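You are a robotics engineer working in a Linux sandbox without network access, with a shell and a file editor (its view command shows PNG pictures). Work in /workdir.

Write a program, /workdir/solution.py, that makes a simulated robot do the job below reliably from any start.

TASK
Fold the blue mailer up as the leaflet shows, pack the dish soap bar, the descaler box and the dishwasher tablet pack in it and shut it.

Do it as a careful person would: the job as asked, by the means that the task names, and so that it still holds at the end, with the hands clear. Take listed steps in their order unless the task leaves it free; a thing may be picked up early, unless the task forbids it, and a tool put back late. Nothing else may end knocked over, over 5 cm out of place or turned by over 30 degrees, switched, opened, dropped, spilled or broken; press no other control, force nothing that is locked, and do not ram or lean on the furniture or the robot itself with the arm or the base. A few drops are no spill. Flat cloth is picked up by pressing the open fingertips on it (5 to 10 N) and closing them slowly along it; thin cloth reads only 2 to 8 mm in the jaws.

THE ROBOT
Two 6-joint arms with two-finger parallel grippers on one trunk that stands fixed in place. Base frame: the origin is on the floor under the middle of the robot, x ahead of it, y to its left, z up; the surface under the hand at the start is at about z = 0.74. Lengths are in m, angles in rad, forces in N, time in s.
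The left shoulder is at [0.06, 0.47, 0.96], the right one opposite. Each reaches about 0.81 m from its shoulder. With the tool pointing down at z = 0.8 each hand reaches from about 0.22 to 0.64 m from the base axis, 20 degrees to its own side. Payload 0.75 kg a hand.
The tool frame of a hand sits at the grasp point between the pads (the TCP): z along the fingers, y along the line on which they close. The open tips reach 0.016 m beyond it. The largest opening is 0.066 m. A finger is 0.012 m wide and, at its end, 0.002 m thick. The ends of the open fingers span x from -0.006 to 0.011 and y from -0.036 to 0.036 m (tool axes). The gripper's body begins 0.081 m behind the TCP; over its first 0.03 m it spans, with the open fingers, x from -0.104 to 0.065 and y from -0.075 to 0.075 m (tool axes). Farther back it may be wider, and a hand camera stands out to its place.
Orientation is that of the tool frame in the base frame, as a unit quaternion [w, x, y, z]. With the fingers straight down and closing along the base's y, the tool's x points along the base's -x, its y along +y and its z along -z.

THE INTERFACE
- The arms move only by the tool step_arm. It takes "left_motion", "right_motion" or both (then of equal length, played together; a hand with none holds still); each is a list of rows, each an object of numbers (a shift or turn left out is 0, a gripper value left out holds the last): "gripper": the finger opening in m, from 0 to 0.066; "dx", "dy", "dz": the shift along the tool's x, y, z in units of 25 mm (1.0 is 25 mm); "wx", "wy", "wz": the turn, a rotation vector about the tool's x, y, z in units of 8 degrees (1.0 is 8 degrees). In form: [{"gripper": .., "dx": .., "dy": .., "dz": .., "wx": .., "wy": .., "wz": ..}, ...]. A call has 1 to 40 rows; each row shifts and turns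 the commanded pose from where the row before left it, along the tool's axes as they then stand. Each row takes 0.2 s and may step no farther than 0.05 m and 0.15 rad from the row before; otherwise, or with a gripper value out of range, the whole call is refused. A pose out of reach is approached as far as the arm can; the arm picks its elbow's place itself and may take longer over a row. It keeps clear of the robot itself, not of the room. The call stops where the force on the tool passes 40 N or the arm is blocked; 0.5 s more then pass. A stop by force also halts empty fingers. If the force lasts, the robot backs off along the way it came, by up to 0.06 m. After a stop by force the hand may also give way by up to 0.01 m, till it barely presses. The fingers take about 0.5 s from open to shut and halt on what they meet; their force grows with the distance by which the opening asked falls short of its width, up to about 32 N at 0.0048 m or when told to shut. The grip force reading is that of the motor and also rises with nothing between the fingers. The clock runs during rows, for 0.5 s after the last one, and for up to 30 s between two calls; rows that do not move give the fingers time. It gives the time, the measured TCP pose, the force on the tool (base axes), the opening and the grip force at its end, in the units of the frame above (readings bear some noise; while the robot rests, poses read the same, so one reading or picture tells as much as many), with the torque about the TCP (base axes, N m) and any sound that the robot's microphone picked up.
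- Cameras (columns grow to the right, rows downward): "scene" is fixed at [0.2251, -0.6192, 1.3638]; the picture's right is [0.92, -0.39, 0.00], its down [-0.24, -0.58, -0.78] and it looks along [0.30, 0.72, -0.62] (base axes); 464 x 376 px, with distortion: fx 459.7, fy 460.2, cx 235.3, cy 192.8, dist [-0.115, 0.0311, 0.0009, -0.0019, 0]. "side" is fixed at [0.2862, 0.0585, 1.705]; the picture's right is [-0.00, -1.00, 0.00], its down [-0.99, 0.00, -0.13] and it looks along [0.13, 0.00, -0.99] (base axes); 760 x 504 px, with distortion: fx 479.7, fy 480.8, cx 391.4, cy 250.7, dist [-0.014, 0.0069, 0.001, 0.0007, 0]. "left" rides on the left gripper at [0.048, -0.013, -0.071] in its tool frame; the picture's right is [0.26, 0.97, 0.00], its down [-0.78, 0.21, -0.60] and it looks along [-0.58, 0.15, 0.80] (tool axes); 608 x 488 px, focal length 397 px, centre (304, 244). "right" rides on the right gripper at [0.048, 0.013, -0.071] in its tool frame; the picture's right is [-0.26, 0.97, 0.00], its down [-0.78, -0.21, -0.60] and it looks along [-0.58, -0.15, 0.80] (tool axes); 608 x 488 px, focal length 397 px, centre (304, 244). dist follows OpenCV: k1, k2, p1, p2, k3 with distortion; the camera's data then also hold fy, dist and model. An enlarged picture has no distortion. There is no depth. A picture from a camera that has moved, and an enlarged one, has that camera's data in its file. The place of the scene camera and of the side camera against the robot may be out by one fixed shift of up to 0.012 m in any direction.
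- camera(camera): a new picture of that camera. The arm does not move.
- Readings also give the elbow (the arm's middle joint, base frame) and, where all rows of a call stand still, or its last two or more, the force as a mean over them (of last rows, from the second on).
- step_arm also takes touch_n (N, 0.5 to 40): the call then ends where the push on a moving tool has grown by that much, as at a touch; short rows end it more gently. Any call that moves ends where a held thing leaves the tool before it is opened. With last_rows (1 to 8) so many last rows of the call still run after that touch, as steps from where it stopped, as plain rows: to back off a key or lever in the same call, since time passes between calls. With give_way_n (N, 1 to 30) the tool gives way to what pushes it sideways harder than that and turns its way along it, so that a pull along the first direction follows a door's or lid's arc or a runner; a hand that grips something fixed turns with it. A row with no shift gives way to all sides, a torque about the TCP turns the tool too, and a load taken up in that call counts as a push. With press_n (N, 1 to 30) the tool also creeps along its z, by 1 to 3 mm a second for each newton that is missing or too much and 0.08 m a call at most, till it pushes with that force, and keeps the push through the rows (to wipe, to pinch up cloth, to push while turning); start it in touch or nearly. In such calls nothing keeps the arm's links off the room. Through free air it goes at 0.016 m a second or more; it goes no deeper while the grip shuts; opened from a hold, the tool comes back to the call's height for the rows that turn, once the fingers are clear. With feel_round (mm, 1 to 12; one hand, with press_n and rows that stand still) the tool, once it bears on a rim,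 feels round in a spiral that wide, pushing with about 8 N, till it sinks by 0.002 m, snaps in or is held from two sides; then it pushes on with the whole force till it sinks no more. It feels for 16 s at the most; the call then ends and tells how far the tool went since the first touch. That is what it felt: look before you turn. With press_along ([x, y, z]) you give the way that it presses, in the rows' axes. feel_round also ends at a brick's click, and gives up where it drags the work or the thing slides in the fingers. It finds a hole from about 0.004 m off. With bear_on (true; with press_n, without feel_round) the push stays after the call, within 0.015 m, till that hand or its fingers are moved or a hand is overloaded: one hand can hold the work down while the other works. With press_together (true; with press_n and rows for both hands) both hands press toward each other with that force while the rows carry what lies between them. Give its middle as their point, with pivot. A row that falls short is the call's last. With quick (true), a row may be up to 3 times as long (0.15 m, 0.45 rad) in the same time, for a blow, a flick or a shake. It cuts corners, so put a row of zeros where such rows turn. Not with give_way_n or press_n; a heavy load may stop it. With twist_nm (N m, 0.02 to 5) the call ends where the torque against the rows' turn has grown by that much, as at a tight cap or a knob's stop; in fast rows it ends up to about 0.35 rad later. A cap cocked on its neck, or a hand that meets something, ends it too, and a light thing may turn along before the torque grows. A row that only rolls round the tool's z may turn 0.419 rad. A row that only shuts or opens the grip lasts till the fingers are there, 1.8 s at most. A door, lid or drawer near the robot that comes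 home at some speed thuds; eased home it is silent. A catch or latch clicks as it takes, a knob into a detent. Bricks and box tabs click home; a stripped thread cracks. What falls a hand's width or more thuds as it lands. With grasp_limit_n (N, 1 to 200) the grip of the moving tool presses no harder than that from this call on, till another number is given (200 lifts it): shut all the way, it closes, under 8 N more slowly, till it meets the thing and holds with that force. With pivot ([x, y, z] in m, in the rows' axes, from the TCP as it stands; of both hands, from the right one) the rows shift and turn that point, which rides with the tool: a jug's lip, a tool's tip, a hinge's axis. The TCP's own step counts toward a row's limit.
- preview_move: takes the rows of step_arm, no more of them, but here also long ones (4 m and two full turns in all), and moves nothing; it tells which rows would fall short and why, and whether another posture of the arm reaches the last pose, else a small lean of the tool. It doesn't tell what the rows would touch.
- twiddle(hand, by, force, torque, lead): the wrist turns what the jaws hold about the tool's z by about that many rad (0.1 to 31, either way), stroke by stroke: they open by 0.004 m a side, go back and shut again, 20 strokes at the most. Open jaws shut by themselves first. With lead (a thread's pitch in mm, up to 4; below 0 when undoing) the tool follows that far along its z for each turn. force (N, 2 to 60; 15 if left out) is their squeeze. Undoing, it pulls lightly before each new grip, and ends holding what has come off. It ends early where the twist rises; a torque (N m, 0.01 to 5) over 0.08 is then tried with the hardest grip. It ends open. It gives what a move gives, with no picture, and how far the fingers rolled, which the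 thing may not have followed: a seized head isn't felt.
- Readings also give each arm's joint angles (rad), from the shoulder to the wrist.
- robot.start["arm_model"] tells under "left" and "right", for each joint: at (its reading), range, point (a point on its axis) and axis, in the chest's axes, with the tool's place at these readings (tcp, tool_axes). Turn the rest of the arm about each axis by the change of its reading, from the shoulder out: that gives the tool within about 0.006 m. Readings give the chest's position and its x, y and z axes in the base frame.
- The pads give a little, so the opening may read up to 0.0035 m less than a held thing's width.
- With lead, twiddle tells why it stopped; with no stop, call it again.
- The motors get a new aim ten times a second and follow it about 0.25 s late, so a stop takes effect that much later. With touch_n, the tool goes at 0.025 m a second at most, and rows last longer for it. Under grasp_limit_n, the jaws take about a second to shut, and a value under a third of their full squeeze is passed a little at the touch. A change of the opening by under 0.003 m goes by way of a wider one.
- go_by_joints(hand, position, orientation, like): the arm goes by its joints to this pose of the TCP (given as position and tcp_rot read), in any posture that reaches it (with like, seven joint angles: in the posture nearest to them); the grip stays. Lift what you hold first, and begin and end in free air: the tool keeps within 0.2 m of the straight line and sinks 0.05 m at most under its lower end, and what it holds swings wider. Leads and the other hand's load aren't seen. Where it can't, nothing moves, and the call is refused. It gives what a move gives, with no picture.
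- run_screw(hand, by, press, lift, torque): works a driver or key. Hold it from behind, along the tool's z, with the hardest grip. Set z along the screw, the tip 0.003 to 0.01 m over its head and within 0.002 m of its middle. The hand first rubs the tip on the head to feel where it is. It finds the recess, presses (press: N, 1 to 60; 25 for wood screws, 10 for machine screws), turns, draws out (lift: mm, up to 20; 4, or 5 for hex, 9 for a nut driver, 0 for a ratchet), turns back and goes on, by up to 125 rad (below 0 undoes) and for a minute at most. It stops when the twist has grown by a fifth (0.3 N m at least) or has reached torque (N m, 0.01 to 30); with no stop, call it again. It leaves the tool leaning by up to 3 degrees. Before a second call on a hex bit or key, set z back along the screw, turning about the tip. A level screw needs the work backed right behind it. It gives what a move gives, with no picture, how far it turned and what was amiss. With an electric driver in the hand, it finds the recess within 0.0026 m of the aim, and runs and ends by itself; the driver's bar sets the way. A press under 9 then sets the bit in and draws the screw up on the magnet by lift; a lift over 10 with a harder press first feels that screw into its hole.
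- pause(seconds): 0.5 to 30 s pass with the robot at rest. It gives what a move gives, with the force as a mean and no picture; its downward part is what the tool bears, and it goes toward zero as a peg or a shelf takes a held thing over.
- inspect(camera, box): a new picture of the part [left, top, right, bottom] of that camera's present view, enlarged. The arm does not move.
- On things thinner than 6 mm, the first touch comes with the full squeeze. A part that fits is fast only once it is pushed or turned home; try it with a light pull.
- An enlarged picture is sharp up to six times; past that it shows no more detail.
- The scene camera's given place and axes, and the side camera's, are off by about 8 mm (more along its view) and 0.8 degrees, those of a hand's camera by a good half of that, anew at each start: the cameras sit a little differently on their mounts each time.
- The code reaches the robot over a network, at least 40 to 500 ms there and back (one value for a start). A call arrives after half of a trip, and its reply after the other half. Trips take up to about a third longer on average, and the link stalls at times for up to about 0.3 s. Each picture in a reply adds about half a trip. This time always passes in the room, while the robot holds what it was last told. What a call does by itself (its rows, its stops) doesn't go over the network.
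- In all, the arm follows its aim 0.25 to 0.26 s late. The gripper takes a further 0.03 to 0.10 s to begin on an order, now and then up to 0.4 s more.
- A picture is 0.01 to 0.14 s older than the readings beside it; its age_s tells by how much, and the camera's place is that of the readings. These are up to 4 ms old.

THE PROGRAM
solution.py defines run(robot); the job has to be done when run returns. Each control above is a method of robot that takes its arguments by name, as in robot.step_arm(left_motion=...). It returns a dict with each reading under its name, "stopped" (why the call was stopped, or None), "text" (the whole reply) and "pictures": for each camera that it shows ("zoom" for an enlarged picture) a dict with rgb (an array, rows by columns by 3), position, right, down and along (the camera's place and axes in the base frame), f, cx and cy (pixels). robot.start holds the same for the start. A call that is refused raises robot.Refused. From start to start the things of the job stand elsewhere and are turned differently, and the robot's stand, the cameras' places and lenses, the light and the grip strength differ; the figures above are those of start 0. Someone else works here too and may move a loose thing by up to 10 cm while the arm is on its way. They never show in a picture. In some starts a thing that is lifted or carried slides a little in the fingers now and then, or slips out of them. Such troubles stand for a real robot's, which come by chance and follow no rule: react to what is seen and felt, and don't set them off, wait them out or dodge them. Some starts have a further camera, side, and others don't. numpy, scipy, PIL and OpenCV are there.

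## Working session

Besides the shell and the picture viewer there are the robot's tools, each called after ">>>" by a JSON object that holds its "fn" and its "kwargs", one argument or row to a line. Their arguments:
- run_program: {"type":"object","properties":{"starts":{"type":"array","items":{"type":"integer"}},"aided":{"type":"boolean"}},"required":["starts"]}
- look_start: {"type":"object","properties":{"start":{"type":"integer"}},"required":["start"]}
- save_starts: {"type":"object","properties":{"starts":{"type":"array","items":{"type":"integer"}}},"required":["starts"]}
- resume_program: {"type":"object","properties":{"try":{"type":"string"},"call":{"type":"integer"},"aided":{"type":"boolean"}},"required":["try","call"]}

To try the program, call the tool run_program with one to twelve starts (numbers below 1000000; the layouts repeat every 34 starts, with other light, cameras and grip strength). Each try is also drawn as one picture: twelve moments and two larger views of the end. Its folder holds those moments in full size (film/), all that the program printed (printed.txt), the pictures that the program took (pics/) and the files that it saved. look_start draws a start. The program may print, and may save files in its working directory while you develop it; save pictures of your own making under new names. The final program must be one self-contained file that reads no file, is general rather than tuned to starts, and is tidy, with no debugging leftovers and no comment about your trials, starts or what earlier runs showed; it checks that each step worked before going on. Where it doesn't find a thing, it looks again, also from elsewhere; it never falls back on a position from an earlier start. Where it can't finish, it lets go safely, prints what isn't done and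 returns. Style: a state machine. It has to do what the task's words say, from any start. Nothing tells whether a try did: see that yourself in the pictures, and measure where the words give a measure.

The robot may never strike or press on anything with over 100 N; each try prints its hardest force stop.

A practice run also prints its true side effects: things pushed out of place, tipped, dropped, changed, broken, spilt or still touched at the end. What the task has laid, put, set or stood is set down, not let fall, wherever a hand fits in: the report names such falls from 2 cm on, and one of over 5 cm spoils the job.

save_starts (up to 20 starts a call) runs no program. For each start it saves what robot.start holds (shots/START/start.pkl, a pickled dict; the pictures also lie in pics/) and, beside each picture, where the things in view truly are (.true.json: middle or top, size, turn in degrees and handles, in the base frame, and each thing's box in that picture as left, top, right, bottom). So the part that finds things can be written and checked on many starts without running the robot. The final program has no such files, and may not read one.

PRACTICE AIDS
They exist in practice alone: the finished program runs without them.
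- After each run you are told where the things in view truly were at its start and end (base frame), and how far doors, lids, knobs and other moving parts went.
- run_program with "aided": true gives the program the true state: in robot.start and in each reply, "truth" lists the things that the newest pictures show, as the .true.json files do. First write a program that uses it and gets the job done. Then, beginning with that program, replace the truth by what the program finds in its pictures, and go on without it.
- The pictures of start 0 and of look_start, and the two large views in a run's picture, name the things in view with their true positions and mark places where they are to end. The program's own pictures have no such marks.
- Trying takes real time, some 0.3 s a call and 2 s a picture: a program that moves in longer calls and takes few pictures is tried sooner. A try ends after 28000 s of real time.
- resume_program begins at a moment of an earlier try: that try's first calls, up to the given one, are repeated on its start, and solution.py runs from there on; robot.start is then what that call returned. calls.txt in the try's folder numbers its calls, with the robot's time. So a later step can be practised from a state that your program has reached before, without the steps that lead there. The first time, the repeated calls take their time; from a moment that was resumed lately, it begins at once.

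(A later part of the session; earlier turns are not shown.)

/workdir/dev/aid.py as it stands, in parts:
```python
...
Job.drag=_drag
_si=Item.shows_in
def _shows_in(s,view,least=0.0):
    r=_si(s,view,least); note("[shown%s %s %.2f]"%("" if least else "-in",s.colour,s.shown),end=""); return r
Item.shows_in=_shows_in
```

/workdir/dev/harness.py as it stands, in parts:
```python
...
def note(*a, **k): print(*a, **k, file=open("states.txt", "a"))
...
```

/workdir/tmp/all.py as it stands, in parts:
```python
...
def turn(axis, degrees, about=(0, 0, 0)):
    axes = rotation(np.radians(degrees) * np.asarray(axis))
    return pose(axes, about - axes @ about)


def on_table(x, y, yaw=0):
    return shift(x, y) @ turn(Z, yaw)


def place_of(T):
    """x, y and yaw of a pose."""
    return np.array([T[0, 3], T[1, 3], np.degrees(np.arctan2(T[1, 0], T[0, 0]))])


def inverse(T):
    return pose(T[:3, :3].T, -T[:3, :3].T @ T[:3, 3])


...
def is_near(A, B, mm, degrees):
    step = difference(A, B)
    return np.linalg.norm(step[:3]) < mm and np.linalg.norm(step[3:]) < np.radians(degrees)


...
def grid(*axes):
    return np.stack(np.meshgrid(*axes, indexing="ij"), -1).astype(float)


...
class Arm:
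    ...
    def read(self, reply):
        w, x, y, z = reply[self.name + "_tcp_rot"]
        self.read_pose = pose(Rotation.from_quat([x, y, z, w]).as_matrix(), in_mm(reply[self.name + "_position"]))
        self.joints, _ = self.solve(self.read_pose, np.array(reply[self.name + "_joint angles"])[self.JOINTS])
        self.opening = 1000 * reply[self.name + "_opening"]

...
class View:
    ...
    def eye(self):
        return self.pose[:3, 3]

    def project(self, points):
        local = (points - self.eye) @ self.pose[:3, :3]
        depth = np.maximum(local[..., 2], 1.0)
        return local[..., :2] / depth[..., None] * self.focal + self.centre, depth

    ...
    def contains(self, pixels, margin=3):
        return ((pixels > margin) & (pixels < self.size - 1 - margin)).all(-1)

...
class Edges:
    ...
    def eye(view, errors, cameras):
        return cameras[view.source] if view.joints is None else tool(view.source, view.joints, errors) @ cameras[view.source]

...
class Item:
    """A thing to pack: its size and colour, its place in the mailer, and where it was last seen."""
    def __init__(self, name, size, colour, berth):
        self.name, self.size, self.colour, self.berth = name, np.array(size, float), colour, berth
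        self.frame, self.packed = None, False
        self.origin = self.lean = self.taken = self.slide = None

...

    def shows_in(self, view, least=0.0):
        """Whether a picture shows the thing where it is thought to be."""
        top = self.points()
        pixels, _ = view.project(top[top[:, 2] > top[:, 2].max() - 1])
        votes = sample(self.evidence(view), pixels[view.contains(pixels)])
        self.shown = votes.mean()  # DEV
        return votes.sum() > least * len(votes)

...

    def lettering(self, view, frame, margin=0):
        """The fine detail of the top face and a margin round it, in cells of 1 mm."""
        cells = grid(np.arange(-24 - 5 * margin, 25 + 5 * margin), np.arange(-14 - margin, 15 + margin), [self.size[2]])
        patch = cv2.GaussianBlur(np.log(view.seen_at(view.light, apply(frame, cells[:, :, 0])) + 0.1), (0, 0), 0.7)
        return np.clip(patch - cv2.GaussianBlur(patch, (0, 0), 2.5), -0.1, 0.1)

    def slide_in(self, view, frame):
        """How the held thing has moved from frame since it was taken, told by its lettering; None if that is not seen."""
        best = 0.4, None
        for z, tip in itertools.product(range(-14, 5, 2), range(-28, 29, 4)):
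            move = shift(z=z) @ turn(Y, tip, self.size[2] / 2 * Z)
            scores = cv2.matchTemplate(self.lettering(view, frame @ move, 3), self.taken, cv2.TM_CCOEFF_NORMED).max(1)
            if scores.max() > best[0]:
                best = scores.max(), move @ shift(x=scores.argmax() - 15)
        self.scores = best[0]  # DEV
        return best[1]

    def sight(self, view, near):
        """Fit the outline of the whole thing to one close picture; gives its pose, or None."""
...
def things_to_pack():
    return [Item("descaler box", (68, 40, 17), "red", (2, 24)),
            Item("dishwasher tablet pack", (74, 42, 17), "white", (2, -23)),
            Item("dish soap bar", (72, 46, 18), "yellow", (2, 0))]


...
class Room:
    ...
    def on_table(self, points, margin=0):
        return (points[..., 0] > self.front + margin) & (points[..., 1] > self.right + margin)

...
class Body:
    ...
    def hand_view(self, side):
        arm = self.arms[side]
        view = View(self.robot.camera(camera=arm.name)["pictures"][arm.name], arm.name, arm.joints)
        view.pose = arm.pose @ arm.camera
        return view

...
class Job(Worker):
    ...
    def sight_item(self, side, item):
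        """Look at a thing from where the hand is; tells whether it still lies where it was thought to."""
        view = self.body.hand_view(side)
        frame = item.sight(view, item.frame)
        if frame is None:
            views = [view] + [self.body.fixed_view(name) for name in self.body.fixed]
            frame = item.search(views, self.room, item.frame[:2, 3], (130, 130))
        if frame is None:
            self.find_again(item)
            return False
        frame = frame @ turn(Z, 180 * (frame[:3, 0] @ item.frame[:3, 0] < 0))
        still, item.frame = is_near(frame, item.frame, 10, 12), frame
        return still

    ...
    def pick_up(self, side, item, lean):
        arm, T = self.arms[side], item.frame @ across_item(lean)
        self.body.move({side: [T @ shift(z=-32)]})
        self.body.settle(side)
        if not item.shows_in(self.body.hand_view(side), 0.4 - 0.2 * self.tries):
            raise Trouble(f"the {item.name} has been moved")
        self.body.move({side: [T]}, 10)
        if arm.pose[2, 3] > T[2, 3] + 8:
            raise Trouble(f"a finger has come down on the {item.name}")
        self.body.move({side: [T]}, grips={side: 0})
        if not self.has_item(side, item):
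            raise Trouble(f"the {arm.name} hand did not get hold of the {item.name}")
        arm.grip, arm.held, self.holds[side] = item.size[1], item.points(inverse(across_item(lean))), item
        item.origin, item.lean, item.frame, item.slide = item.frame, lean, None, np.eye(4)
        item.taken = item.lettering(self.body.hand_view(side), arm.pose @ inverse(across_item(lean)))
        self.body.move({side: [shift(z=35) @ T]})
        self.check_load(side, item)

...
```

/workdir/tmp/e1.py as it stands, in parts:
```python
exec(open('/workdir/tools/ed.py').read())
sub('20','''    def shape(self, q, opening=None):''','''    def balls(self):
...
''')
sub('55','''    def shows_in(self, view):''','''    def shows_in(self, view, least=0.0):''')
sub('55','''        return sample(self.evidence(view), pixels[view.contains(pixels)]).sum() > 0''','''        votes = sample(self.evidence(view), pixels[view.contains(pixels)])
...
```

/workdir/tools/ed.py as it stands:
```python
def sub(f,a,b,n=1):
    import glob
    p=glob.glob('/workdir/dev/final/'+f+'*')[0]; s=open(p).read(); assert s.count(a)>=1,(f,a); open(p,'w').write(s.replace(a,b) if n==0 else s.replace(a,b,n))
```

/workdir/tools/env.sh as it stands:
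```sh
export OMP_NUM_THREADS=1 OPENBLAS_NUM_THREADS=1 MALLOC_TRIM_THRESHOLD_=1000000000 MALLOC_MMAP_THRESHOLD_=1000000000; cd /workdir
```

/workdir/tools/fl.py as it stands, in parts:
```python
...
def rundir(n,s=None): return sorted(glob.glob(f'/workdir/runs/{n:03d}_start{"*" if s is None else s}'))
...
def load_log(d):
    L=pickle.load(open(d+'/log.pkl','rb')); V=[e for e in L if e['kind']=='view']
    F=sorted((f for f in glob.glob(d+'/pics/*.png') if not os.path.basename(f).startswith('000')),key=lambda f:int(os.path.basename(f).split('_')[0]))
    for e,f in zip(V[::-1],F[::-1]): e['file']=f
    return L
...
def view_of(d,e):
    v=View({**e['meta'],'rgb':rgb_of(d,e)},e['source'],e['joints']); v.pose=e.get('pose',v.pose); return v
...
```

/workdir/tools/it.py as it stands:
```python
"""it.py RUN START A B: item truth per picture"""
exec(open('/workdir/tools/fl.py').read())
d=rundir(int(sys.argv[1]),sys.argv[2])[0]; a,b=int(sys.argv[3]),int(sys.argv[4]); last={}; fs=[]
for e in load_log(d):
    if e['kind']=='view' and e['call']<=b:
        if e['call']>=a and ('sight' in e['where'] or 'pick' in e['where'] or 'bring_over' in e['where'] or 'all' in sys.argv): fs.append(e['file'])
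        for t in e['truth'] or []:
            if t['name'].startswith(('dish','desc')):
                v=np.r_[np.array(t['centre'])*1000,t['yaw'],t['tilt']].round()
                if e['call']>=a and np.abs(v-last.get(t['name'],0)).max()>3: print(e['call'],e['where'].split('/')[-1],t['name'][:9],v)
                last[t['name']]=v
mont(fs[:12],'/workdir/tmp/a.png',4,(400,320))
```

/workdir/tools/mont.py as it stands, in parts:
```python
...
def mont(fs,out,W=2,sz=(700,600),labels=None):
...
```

```bash
cd /workdir; cat dev/final/40_view.py; cat tools/fl.py
```

```text
# ---------------------------------------------------------------- pictures

def camera_pose(picture):
    axes = Rotation.from_matrix(np.stack([picture["right"], picture["down"], picture["along"]], 1)).as_matrix()
    return pose(axes, in_mm(picture["position"]))


def sample(image, pixels):
    shape = pixels.shape[:-1] + image.shape[2:]
    if pixels.size == 0:
        return np.zeros(shape)
    image, flat = np.asarray(image, np.float32), np.float32(pixels).reshape(len(pixels), -1, 2)
    return cv2.remap(image, flat[..., 0], flat[..., 1], cv2.INTER_LINEAR, borderValue=0).reshape(shape)


class View:
    """A picture with its camera, and its pixels sorted by colour against that of the table's wood."""

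    def __init__(self, picture, source, joints=None):
        self.source, self.joints = source, joints
        self.pose = self.given_pose = camera_pose(picture)
        self.focal, self.centre = picture["f"], np.array([picture["cx"], picture["cy"]]) - 0.5
        rgb = picture["rgb"]
        if picture.get("dist") is not None:
            def matrix(fy):
                return np.array([[self.focal, 0, self.centre[0]], [0, fy, self.centre[1]], [0, 0, 1]])
            rgb = cv2.undistort(rgb, matrix(picture.get("fy", self.focal)), np.array(picture["dist"], float), None,
                                matrix(self.focal))
        self.rgb, self.size = rgb, np.array(rgb.shape[1::-1])
        red, green, blue = cv2.split(cv2.GaussianBlur(np.float32(rgb), (0, 0), 0.7) + 8)
        blueness, greenness, light = np.log(blue / red), np.log(green / red), (red + green + blue) / 3
        warm = (blueness < -0.12) & (greenness > -0.4) & (red > 70)
        middle, _ = self.project(grid(np.arange(300, 540, 3), np.arange(-310, 230, 3), [0]).reshape(-1, 3))
        u, v = np.int32(middle[self.contains(middle)]).T
        if warm[v, u].sum() > 100:
            wood = v[warm[v, u]], u[warm[v, u]]
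        else:
            wood = blueness <= np.percentile(blueness, 15)
        self.neutral = 0.9 * np.clip(-np.median(blueness[wood]), 0.33, 0.65)
        blueness, greenness = blueness - np.median(blueness[wood]), greenness - np.median(greenness[wood])
        tint, light = greenness - 0.3 * blueness, light / np.median(light[wood])
        self.blue = np.int8((blueness > self.neutral + 0.28) & (greenness > 0.25))
        self.wood = np.int8((blueness < 0.5 * self.neutral) & (np.abs(tint) < 0.05) & (light > 0.3))
        self.ground = np.int8((blueness < 0.25) & (light > 0.25) | (blueness < self.neutral + 0.15) & (light > 0.85))
        self.contrast, self.blueness, self.tint, self.light = np.float16([blue - red, blueness, tint, light])

    @property
    def eye(self):
        return self.pose[:3, 3]

    def project(self, points):
        local = (points - self.eye) @ self.pose[:3, :3]
        depth = np.maximum(local[..., 2], 1.0)
        return local[..., :2] / depth[..., None] * self.focal + self.centre, depth

    def rays(self, pixels):
        return np.c_[(pixels - self.centre) / self.focal, np.ones(len(pixels))] @ self.pose[:3, :3].T

    def contains(self, pixels, margin=3):
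        return ((pixels > margin) & (pixels < self.size - 1 - margin)).all(-1)

    def seen_at(self, image, points):
        return sample(image, self.project(points)[0])


def best_match(evidence, centre, span, height, shapes, cell, ring):
    """The place at which a flat shape ({yaw: outlines}) best fits the evidence.

    The evidence is a function of points: +1 on the thing, -1 beside it. Gives the pose, and how well the thing and a
    ring round it agree.
    """
    size = max(np.linalg.norm(outline, axis=1).max() for outlines in shapes.values() for outline in outlines)
    radius = int((size + ring) / cell) + 1
    xs, ys = (c + cell * np.arange(-radius - s // cell, radius + s // cell + 1) for c, s in zip(centre, span))
    seen = np.float32(evidence(grid(xs, ys, [height])[:, :, 0]))
    best = (-np.inf, None, 0, 0)
    for yaw, outlines in shapes.items():
        inside = np.zeros((2 * radius + 1,) * 2, np.uint8)
        for outline in outlines:
            cv2.fillPoly(inside, [np.int32((outline[:, ::-1] / cell + radius) * 16)], 1, shift=4)
        around = cv2.dilate(inside, cv2.getStructuringElement(cv2.MORPH_ELLIPSE, (2 * int(ring / cell) + 1,) * 2)) - inside
        scores = cv2.matchTemplate(seen, np.float32(inside / inside.sum() - 0.6 * around / around.sum()), cv2.TM_CCORR)
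        i, j = np.unravel_index(scores.argmax(), scores.shape)
        if scores[i, j] > best[0]:
            patch = seen[i:i + 2 * radius + 1, j:j + 2 * radius + 1]
            best = (scores[i, j], on_table(xs[i + radius], ys[j + radius], yaw), patch[inside > 0].mean(),
                    -patch[around > 0].mean())
    return best[1:]


def turned(outlines, yaws):
    return {yaw: [outline @ turn(Z, yaw)[:2, :2].T for outline in outlines] for yaw in yaws}


def card_evidence(views):
    def evidence(points):
        votes = np.array([view.seen_at(view.blue - view.wood, points) for view in views])
        return votes.sum(0) / np.maximum(np.abs(votes).sum(0), 1)
    return evidence


class Edges:
    """Those of the chosen points on the card's edges that should show in a picture, and the way across each edge."""

    def __init__(self, view, mailer, chosen=slice(None)):
        T = mailer.poses()[EDGE_PANEL[chosen]]
        face = T[:, :3, 2] * np.sign(((view.eye - T[:, :3, 3]) * T[:, :3, 2]).sum(1))[:, None]
        points = np.einsum("nij,nj->ni", T[:, :3, :2], EDGE_POINT[chosen]) + T[:, :3, 3] + face * CARD / 2
        outward = np.einsum("nij,nj->ni", T[:, :3, :2], EDGE_NORMAL[chosen])
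        pixels, depth = view.project(points)
        sight = (points - view.eye) / np.linalg.norm(points - view.eye, axis=1)[:, None]
        across = np.cross(sight, np.cross(outward, face))
        across *= np.sign((across * outward).sum(1))[:, None] / (np.linalg.norm(across, axis=1)[:, None] + 1e-9)
        normal = across @ view.pose[:3, :2]
        scale = depth / view.focal * (np.linalg.norm(normal, axis=1) + 1e-9)
        normal /= np.linalg.norm(normal, axis=1)[:, None] + 1e-9
        use = np.flatnonzero(view.contains(pixels) & (depth > 40) & ((sight * face).sum(1) < -0.15))
        shows = np.abs(mailer.first_hit(view.eye, points[use] - 1.5 * outward[use] - view.eye) - 1) * depth[use] < 1.5
        behind = (mailer.first_hit(view.eye, points[use] + 3.5 * across[use] - view.eye) - 1) * depth[use]
        cut_width = (EDGE_IS_CUT[chosen] * -(sight * outward).sum(1) * CARD / scale)[use]
        keep = shows & ((behind > 8) | (cut_width > 2))
        self.on_ground = (np.isinf(behind) | (cut_width > 3))[keep]
        self.points, self.panels, self.across, self.pixels, self.normal, self.mm_per_pixel = (
            values[use[keep]] for values in (points, EDGE_PANEL[chosen], across, pixels, normal, scale))

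    def profile(self, image, offsets):
        """An image's values at offsets (pixels) across each edge."""
        return sample(image, self.pixels[:, None] + offsets[:, None] * self.normal[:, None])


def match_edges(view, mailer, reach):
    """Pair the card's edges that should show with the nearest change from blue to ground, within reach mm.

    Gives the points, their panels, the direction in space in which each was measured, and by how many mm it is off.
    """
    edges = Edges(view, mailer)
    span = np.clip(reach / np.median(edges.mm_per_pixel), 3, 70) if len(edges.points) else 3
    offsets, width = np.linspace(-span, span, 49), max(1.0, span / 24)

    def profile(image, lead):
        return edges.profile(image, offsets + lead * width)

    step = profile(view.contrast, -1) - profile(view.contrast, 1)
    peak = step >= ndimage.maximum_filter1d(step, 2 * int(2.5 * width * 24 / span) + 1, axis=1)
    beyond = np.maximum(profile(view.ground, 2.5), profile(view.ground, 5))
    valid = peak & (step > 10) & (profile(view.blue, -2.5) > 0.5) & (beyond > 0.5)
    valid[:, [0, -1]] = False
    misses = offsets[np.where(valid, np.abs(offsets), np.inf).argmin(1)] * edges.mm_per_pixel
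    found = valid.any(1) & edges.on_ground
    return edges.points[found], edges.panels[found], edges.across[found], misses[found]


def robust_weights(misses, reach):
    return 1 / (1 + (misses / max(reach / 4, 0.5)) ** 2)


import sys,pickle,glob,json,os,time
sys.path.insert(0,'/workdir/tools'); from mont import mont
exec(compile(''.join(open(f).read() for f in sorted(glob.glob('/workdir/dev/final/*.py'))),'/workdir/tmp/all.py','exec'))
open('/workdir/tmp/all.py','w').write(''.join(open(f).read() for f in sorted(glob.glob('/workdir/dev/final/*.py'))))
np.set_printoptions(precision=1,suppress=True,linewidth=200)
TP=pickle.load(open('/workdir/tmp/true_pose.pkl','rb'))
def true_M(s): y,c=TP[s%34]; return on_table(c[0],c[1],np.degrees(y))
def start(s): return pickle.load(open(f'/workdir/shots/{s}/start.pkl','rb'))
def truth(s):
    T={}
    for f in glob.glob(f'/workdir/shots/{s}/pics/*.true.json'):
        for t in json.load(open(f))['things']: T[t['name']]=t
    return T
SAVED=list(range(34))+list(range(1020,1040))
def rundir(n,s=None): return sorted(glob.glob(f'/workdir/runs/{n:03d}_start{"*" if s is None else s}'))
def overlay(view,rgb,m,col=(0,255,255),reach=3):
    im=rgb[:,:,::-1].copy()
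    P=m.poses()
    for T,o in zip(P,OUTLINES):
        p=np.vstack([np.linspace(a,b,12) for a,b in zip(o,np.roll(o,-1,0))]); sg=np.sign((view.eye-T[:3,3])@T[:3,2]); Q=apply(T,np.c_[p,np.full(len(p),sg*1.4)]); uv,d=view.project(Q)
        vis=(m.first_hit(view.eye,Q-view.eye)>1-4/d)&(d>15)
        for i in range(len(uv)-1):
            if vis[i] and vis[i+1]: cv2.line(im,tuple(np.int32(uv[i]*8)),tuple(np.int32(uv[i+1]*8)),col,1,cv2.LINE_AA,3)
    if reach:
        p,_,a,ms=match_edges(view,m,reach)
        for u in view.project(p+a*ms[:,None])[0]: cv2.circle(im,tuple(np.int32(u*8)),12,(0,0,255),-1,cv2.LINE_AA,3)
    return im
def load_log(d):
    L=pickle.load(open(d+'/log.pkl','rb')); V=[e for e in L if e['kind']=='view']
    F=sorted((f for f in glob.glob(d+'/pics/*.png') if not os.path.basename(f).startswith('000')),key=lambda f:int(os.path.basename(f).split('_')[0]))
    for e,f in zip(V[::-1],F[::-1]): e['file']=f
    return L
def load_start(d):
    st=pickle.load(open(d+'/start.pkl','rb'))
    for n,p in st['pictures'].items(): p['rgb']=cv2.imread(f'{d}/pics/000_{n}.png')[:,:,::-1]
    return st
def rgb_of(d,e): return cv2.imread(e['file'])[:,:,::-1]
def view_of(d,e):
    v=View({**e['meta'],'rgb':rgb_of(d,e)},e['source'],e['joints']); v.pose=e.get('pose',v.pose); return v
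def load_job(d,call=None):
    import zlib
    M=pickle.load(open(d+'/marks.pkl','rb')); m=M[-1] if call is None else [m for m in M if m[1]==call or m[0]==call][-1]
    def un(o):
        if type(o) is tuple and len(o)==3 and isinstance(o[0],str) and o[0]=='@':
            x=object.__new__(globals()[o[1]]); x.__dict__.update(un(o[2])); return x
        if type(o) is dict: return {k:un(v) for k,v in o.items()}
        if type(o) is list: return [un(v) for v in o]
        return o
    return un(pickle.loads(zlib.decompress(m[2])))
```

```bash
cd /workdir; . tools/env.sh; cat > tools/near.py <<'E'
exec(open('/workdir/tools/fl.py').read())
fs=[]
for s in sys.argv[2].split(','):
    d=rundir(int(sys.argv[1]),s)[0]; L=[e for e in load_log(d) if e['kind']=='view' and 'pick_up' in e['where']]
    print(s,[(e['call'],e['where'].split('/')[-1]) for e in L][:12])
    fs+=[e['file'] for e in L[-3:]]
mont(fs[:12],'/workdir/tmp/a.png',3,(400,320))
E
python3 tools/near.py 75 152,155,161,164 | head -c 3000
```

```text
152 [(34, 'pick_up:2073'), (53, 'pick_up:2073'), (72, 'pick_up:2073'), (75, 'pick_up:2083'), (580, 'pick_up:2073'), (583, 'pick_up:2083'), (610, 'pick_up:2073'), (796, 'pick_up:2073'), (799, 'pick_up:2083'), (813, 'pick_up:2073'), (816, 'pick_up:2083'), (844, 'pick_up:2073')]
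155 [(35, 'pick_up:2073'), (54, 'pick_up:2073'), (57, 'pick_up:2083'), (71, 'pick_up:2073'), (74, 'pick_up:2083'), (505, 'pick_up:2073'), (532, 'pick_up:2073'), (561, 'pick_up:2073')]
161 [(35, 'pick_up:2073'), (54, 'pick_up:2073'), (73, 'pick_up:2073'), (76, 'pick_up:2083'), (630, 'pick_up:2073'), (656, 'pick_up:2073'), (683, 'pick_up:2073')]
164 [(35, 'pick_up:2073'), (38, 'pick_up:2083'), (51, 'pick_up:2073'), (54, 'pick_up:2083'), (69, 'pick_up:2073'), (72, 'pick_up:2083'), (629, 'pick_up:2073'), (656, 'pick_up:2073'), (659, 'pick_up:2083'), (686, 'pick_up:2073'), (713, 'pick_up:2073'), (716, 'pick_up:2083')]
```

View /workdir/tmp/a.png

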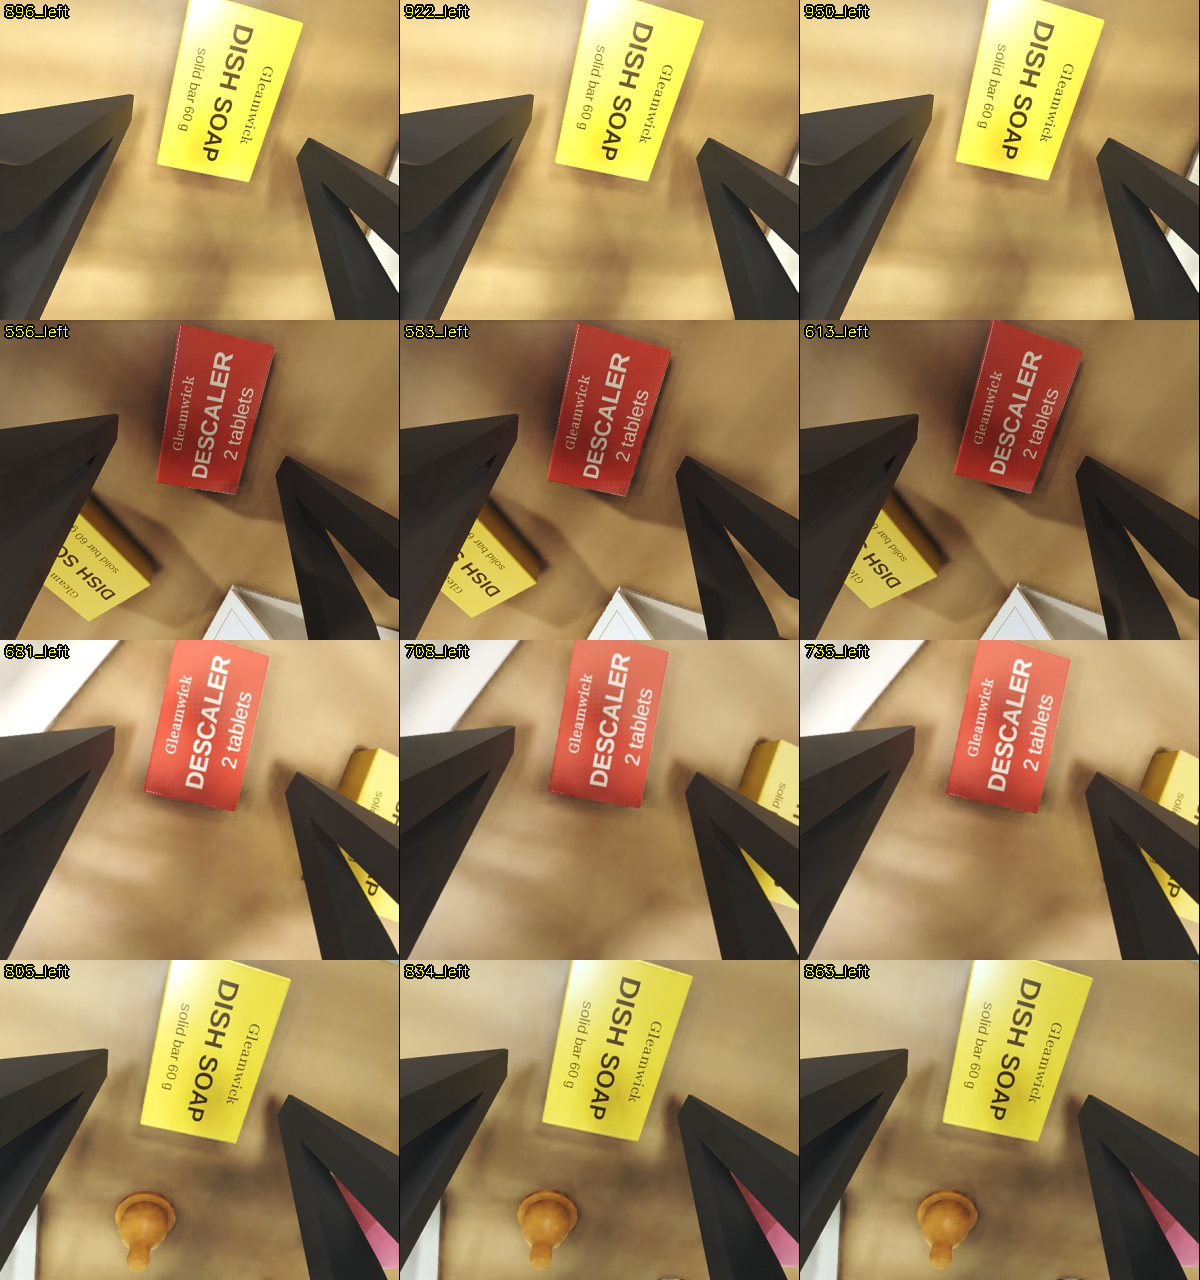

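```bash
cd /workdir; . tools/env.sh; cat > tools/near2.py <<'E'
exec(open('/workdir/tools/fl.py').read())
for d in rundir(int(sys.argv[1])):
    L=load_log(d); V=[e for e in L if e['kind']=='view']; B=np.eye(4)
    for e in L:
        if e['kind']=='cal' and e['frame'] is not None and e['true'] is not None: B=e['frame']@inverse(e['true'])
    out=[]
    for i,e in enumerate(V):
        if 'pick_up:2073' in e['where']:
            p=[x for x in V[:i] if 'sight_item' in x['where'] and x['source']==e['source']][-1]
            sv,nv=view_of(d,p),view_of(d,e)
            best=None
            for it in things_to_pack():
                for t in p['truth']:
                    if t['name']==it.name:
                        f=B@on_table(t['centre'][0]*1000,t['centre'][1]*1000,t['yaw']); f[2,3]=0
                        off=np.linalg.norm(nv.project(f[:3,3]+17*Z)[0]-[340,130]); uv=np.linalg.norm(sv.project(f[:3,3])[0]-[304,244])
                        if best is None or uv<best[0]: best=uv,it,f,t
            _,it,f,t=best
            g=it.sight(sv,f)
            if g is None: g=it.sight(sv,f@turn(Z,90))
            if g is None: out.append('%d nosight'%e['call']); continue
            s0=it.scores
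            t2=[x for x in e['truth'] if x['name']==it.name]; moved=np.linalg.norm(np.array(t2[0]['centre'])-t['centre'])*1000 if t2 else 99
            it.frame=g; it.shows_in(nv)
            h=it.sight(nv,g); s1=it.scores
            a=it.lettering(sv,g); sc=cv2.matchTemplate(it.lettering(nv,g,3),a,cv2.TM_CCOEFF_NORMED); k=np.unravel_index(sc.argmax(),sc.shape)
            mid,_=nv.project(grid(np.arange(300,540,3),np.arange(-310,230,3),[0]).reshape(-1,3))
            out.append('%d %s mv%.0f mid%d shown%.2f sight(%.2f %.2f)(%.2f %.2f) %s let%.2f(%d,%d)'%(e['call'],it.colour[0],moved,nv.contains(mid).sum(),it.shown,*s0,*s1,'-' if h is None else np.round(place_of(inverse(g)@h)),sc.max(),k[0]-15,k[1]-3))
    print(d[-3:]); print('\n'.join('  '+o for o in out))
E
python3 tools/near2.py 75 | head -c 9000
```

```text
147
  48 r mv0 mid2439 shown0.76 sight(0.94 0.98)(0.92 0.85) [-2. -0. -1.] let0.87(-2,-1)
  64 y mv0 mid2421 shown0.53 sight(0.69 0.97)(0.83 0.77) [ 0.  0. -1.] let0.82(0,0)
  598 r mv0 mid1848 shown0.41 sight(0.86 0.98)(0.77 0.77) [-0.  0. -0.] let0.92(0,0)
  625 r mv0 mid1852 shown0.42 sight(0.81 0.98)(0.75 0.75) [ 1. -0. -0.] let0.82(0,0)
  656 w mv0 mid294 shown0.44 sight(0.93 0.98)(0.83 0.80) [1. 0. 0.] let0.90(1,0)
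  687 y mv0 mid1655 shown0.35 sight(0.90 0.99)(0.80 0.77) [ 0.  0. -1.] let0.89(0,0)
  714 y mv0 mid1674 shown0.29 sight(0.91 0.99)(0.81 0.76) [0. 0. 0.] let0.92(0,0)
150
  34 r mv0 mid2641 shown0.75 sight(0.94 0.97)(0.91 0.82) [-0. -0. -0.] let0.97(0,0)
  50 y mv0 mid2678 shown0.54 sight(0.98 0.96)(0.87 0.79) [ 1. -1.  1.] let0.89(0,-1)
  555 r mv0 mid1928 shown0.49 sight(0.95 0.97)(0.89 0.81) [0. 0. 0.] let0.90(1,0)
  586 w mv0 mid1576 shown0.13 sight(0.83 0.98)(0.76 0.78) [ 0. -0.  0.] let0.90(0,0)
  613 w mv0 mid1593 shown0.38 sight(0.83 0.98)(0.76 0.80) [-1.  0.  0.] let0.88(0,0)
  644 y mv0 mid843 shown0.24 sight(0.82 0.98)(0.79 0.76) [-0. -0.  0.] let0.90(0,0)
  671 y mv0 mid873 shown0.46 sight(0.80 0.99)(0.81 0.80) [ 1. -0.  0.] let0.79(0,0)
152
  34 w mv0 mid4651 shown0.33 sight(0.87 1.00)(0.73 0.76) [ 0.  0. -0.] let0.92(0,0)
  53 w mv0 mid4607 shown0.13 sight(0.86 1.00)(0.70 0.75) [ 0.  0. -1.] let0.90(0,0)
  72 w mv0 mid4504 shown0.24 sight(0.87 1.00)(0.68 0.75) [ 0. -0. -1.] let0.84(0,0)
  580 r mv0 mid941 shown0.46 sight(0.94 0.98)(0.84 0.83) [-1.  0.  1.] let0.93(0,0)
  610 w mv90 mid2188 shown-1.00 sight(0.90 0.99)(-0.33 0.41) - let0.07(14,-2)
  796 nosight
  813 w mv0 mid1273 shown0.09 sight(0.83 0.99)(0.54 0.75) [ 1. -0.  0.] let0.90(1,0)
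  844 y mv0 mid83 shown-0.48 sight(0.93 0.98)(-0.12 0.79) - let0.84(-1,1)
  870 y mv0 mid68 shown-0.28 sight(0.89 0.98)(-0.18 0.77) - let0.92(-2,1)
  897 y mv0 mid81 shown-0.44 sight(0.96 0.97)(-0.06 0.79) - let0.87(-1,1)
154
  35 r mv0 mid3729 shown0.50 sight(0.94 0.98)(0.87 0.75) [ 1. -0. -0.] let0.90(0,0)
  51 r mv0 mid2061 shown0.73 sight(0.90 1.00)(0.75 0.67) [-0. -2.  0.] let0.58(0,-1)
  70 r mv0 mid2108 shown0.67 sight(0.91 0.99)(0.69 0.65) [ 0. -2.  0.] let0.44(0,-2)
  89 r mv0 mid2086 shown0.77 sight(0.91 0.99)(0.76 0.67) [ 1. -2.  0.] let0.57(0,-1)
  635 r mv0 mid2889 shown0.35 sight(0.94 0.99)(0.82 0.76) [ 0.  0. -1.] let0.94(0,0)
  662 r mv0 mid2878 shown0.44 sight(0.94 0.99)(0.80 0.73) [1. 1. 0.] let0.85(0,0)
  693 w mv0 mid1193 shown0.34 sight(0.90 0.99)(0.73 0.71) [ 1. -0.  1.] let0.87(1,0)
  720 w mv0 mid1120 shown0.31 sight(0.90 0.99)(0.78 0.74) [ 2. -0.  1.] let0.89(1,0)
  750 y mv0 mid2052 shown0.45 sight(0.86 0.97)(0.73 0.71) [-0.  1. -1.] let0.90(0,1)
155
  35 w mv0 mid1041 shown0.43 sight(0.91 0.99)(0.81 0.79) [-0. -0.  0.] let0.85(0,-1)
  54 w mv0 mid1023 shown0.29 sight(0.92 0.99)(0.81 0.77) [ 0. -0.  0.] let0.86(0,0)
  71 y mv0 mid2424 shown0.50 sight(0.94 0.97)(0.88 0.79) [-1.  1. -1.] let0.82(-1,1)
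  505 nosight
  532 r mv0 mid28 shown-0.36 sight(0.89 0.71)(0.02 0.26) - let0.88(-1,-1)
  561 nosight
160
  35 y mv0 mid2289 shown0.26 sight(0.88 0.97)(0.77 0.71) [-1. -0. -1.] let0.86(-1,0)
  53 y mv0 mid2398 shown0.42 sight(0.88 0.98)(0.78 0.71) [ 0.  0. -1.] let0.95(0,0)
  533 nosight
  548 r mv0 mid245 shown0.40 sight(0.74 0.97)(0.62 0.73) [0. 0. 0.] let0.78(0,0)
  575 r mv0 mid245 shown0.26 sight(0.70 0.98)(0.58 0.73) [-0.  0.  0.] let0.83(0,0)
  614 w mv0 mid1869 shown0.48 sight(0.93 0.99)(0.85 0.74) [-0.  1.  0.] let0.93(0,1)
  645 y mv0 mid1265 shown0.37 sight(0.88 0.99)(0.73 0.71) [-0. -1.  0.] let0.92(0,-1)
161
  35 w mv0 mid3852 shown0.23 sight(0.90 0.98)(0.75 0.84) [ 0. -0.  3.] let0.89(0,0)
  54 w mv0 mid3884 shown0.35 sight(0.90 0.98)(0.77 0.85) [0. 0. 3.] let0.84(-1,0)
  73 w mv0 mid3895 shown0.19 sight(0.89 1.00)(0.67 0.82) [ 0.  0. -3.] let0.73(0,0)
  630 r mv0 mid0 shown-0.12 sight(0.91 1.00)(0.11 0.50) - let0.90(0,0)
  656 r mv0 mid0 shown-0.13 sight(0.91 1.00)(0.08 0.56) - let0.91(0,0)
  683 r mv0 mid0 shown-0.09 sight(0.91 1.00)(0.10 0.52) - let0.95(0,0)
162
  35 r mv0 mid1289 shown0.94 sight(0.90 0.98)(0.91 0.75) [-0. -0.  1.] let0.91(0,-1)
  54 y mv0 mid1287 shown0.28 sight(0.85 0.95)(0.69 0.77) [-1. -0. -1.] let0.81(0,-1)
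  532 r mv0 mid1994 shown0.40 sight(0.90 0.95)(0.83 0.80) [-0. -0.  0.] let0.94(-1,0)
  563 w mv97 mid2765 shown-1.00 sight(0.95 0.99)(-0.46 0.48) - let0.04(11,3)
  594 w mv0 mid669 shown-0.06 sight(0.83 0.91)(0.46 0.62) [-13.   1.   4.] let0.86(0,0)
  621 w mv0 mid646 shown0.10 sight(0.83 0.91)(0.55 0.66) [-8.  1.  2.] let0.83(0,0)
  652 y mv0 mid907 shown0.42 sight(0.80 0.96)(0.83 0.74) [-0. -1.  1.] let0.87(0,-1)
164
  35 r mv0 mid3742 shown0.56 sight(0.97 0.94)(0.92 0.81) [ 0. -1.  0.] let0.91(0,-1)
  51 w mv0 mid1704 shown0.51 sight(0.95 0.98)(0.92 0.82) [-1. -1. -0.] let0.86(-1,-1)
  69 y mv0 mid2589 shown0.58 sight(0.92 0.98)(0.88 0.79) [ 0.  1. -1.] let0.88(0,1)
  629 r mv0 mid1390 shown0.26 sight(0.92 0.93)(0.86 0.84) [-1.  0. -1.] let0.87(0,0)
  656 r mv0 mid1433 shown0.37 sight(0.93 0.89)(0.83 0.83) [-0.  1. -2.] let0.90(0,1)
  686 w mv0 mid1191 shown0.37 sight(0.96 0.96)(0.76 0.78) [-0.  1. -0.] let0.87(-1,0)
  713 w mv0 mid1236 shown0.22 sight(0.96 0.96)(0.74 0.78) [-0.  0. -0.] let0.91(-1,0)
  746 nosight
  775 nosight
  804 nosight
173
  35 r mv0 mid991 shown0.29 sight(0.91 0.91)(0.72 0.78) [-0.  1. -1.] let0.72(0,1)
  54 r mv0 mid964 shown0.31 sight(0.89 0.88)(0.70 0.75) [ 0.  0. -1.] let0.67(1,0)
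  72 w mv0 mid1922 shown0.27 sight(0.89 0.99)(0.80 0.88) [-1.  1. -0.] let0.90(0,0)
  89 y mv0 mid3351 shown0.43 sight(0.86 0.99)(0.81 0.83) [-1. -1.  0.] let0.87(0,-1)
  195 y mv0 mid3863 shown0.47 sight(0.79 0.98)(0.83 0.80) [-0.  0. -0.] let0.91(0,0)
  663 nosight
  694 w mv0 mid1475 shown0.29 sight(0.89 0.98)(0.81 0.87) [-0.  0.  1.] let0.90(0,0)
  721 w mv0 mid1491 shown0.27 sight(0.89 0.98)(0.81 0.85) [ 0. -1. -1.] let0.85(0,0)
  751 y mv0 mid2669 shown0.28 sight(0.86 0.97)(0.79 0.77) [0. 0. 1.] let0.92(0,0)
  778 y mv0 mid2685 shown0.32 sight(0.85 0.97)(0.80 0.78) [-0. -0.  1.] let0.80(0,-1)
```

```bash
cd /workdir; . tools/env.sh; cp -r dev/final tmp/final_075; cat > tmp/e.py <<'E'
exec(open('/workdir/tools/ed.py').read())
sub('40','''        middle, _ = self.project(grid(np.arange(300, 540, 3), np.arange(-310, 230, 3), [0]).reshape(-1, 3))
        u, v = np.int32(middle[self.contains(middle)]).T
        if warm[v, u].sum() > 100:
            wood = v[warm[v, u]], u[warm[v, u]]
        else:
            wood = blueness <= np.percentile(blueness, 15)
''','''        wood = self.on_table(warm) or blueness <= np.percentile(blueness, 15)
''')
sub('40','''    @property
    def eye(self):
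''','''    def on_table(self, mask):
        """Those pixels of a mask that show the table's middle, or else its sides; None if there are too few."""
        for xs, ys in ((300, 540), (-310, 230)), ((240, 640), (-480, 480)):
            pixels, _ = self.project(grid(np.arange(*xs, 3), np.arange(*ys, 3), [0]).reshape(-1, 3))
            u, v = np.int32(pixels[self.contains(pixels)]).T
            if mask[v, u].sum() > 300:
                return v[mask[v, u]], u[mask[v, u]]
        return None

    @property
    def eye(self):
''')
sub('55','''    def shows_in(self, view, least=0.0):''','''    def shows_in(self, view):''')
sub('55','''        return votes.sum() > least * len(votes)''','''        return votes.sum() > 0''')
sub('55','''    def lettering(self, view, frame, margin=0):''','''    def detail(self, view, frame, margin=0):''')
sub('55','''self.origin = self.lean = self.taken = self.slide = None''','''self.lettering = self.origin = self.lean = self.slide = None''')
sub('55','''        """How the held thing has moved from frame since it was taken, told by its lettering; None if that is not seen."""''','''        """How far the thing has slid from frame, told by its lettering; None if that is not seen there."""''')
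sub('55','''self.lettering(view, frame @ move, 3), self.taken,''','''self.detail(view, frame @ move, 3), self.lettering,''')
sub('90','''        still, item.frame = is_near(frame, item.frame, 10, 12), frame
''','''        still = is_near(frame, item.frame, 10, 12)
        item.frame, item.lettering = frame, item.detail(view, frame)
''')
sub('90','''        if not item.shows_in(self.body.hand_view(side), 0.4 - 0.2 * self.tries):''','''        if self.tries < 2 and item.slide_in(self.body.hand_view(side), item.frame) is None:''')
sub('90','''item.taken = item.lettering(self''','''item.lettering = item.detail(self''')
E
python3 tmp/e.py
python3 - <<'E'
s=open('/workdir/dev/aid.py').read()
s=s[:s.index('_si=Item.shows_in')]+'''_si=Item.shows_in
def _shows_in(s,view):
    r=_si(s,view); note("[in %s %.2f]"%(s.colour,s.shown),end=""); return r
Item.shows_in=_shows_in
_sl=Item.slide_in
def _slide_in(s,view,frame):
    r=_sl(s,view,frame)
    if s.frame is not None: note("[near %s %.2f]"%(s.colour,s.scores),end="")
    return r
Item.slide_in=_slide_in
'''
open('/workdir/dev/aid.py','w').write(s)
E
grep -n -A3 "pack the tablet" runs/075_start152/states.txt | head -c 3000; echo; grep -n -B1 -A3 "raise the right" runs/075_start150/states.txt | head -c 2500; echo;  grep -n -B2 -A3 "shut the lid" runs/075_start162/states.txt | head -c 2500; python3 tools/it.py 75 152 590 800
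```

```text
596 pack:2163 descaler  [374.   6. 751.   0.   0.]
610 pick_up:2073 dishwashe [ 652. -255.  748.  -31.    0.]
799 pick_up:2083 dishwashe [ 655. -251.  749.  -31.    0.]
```

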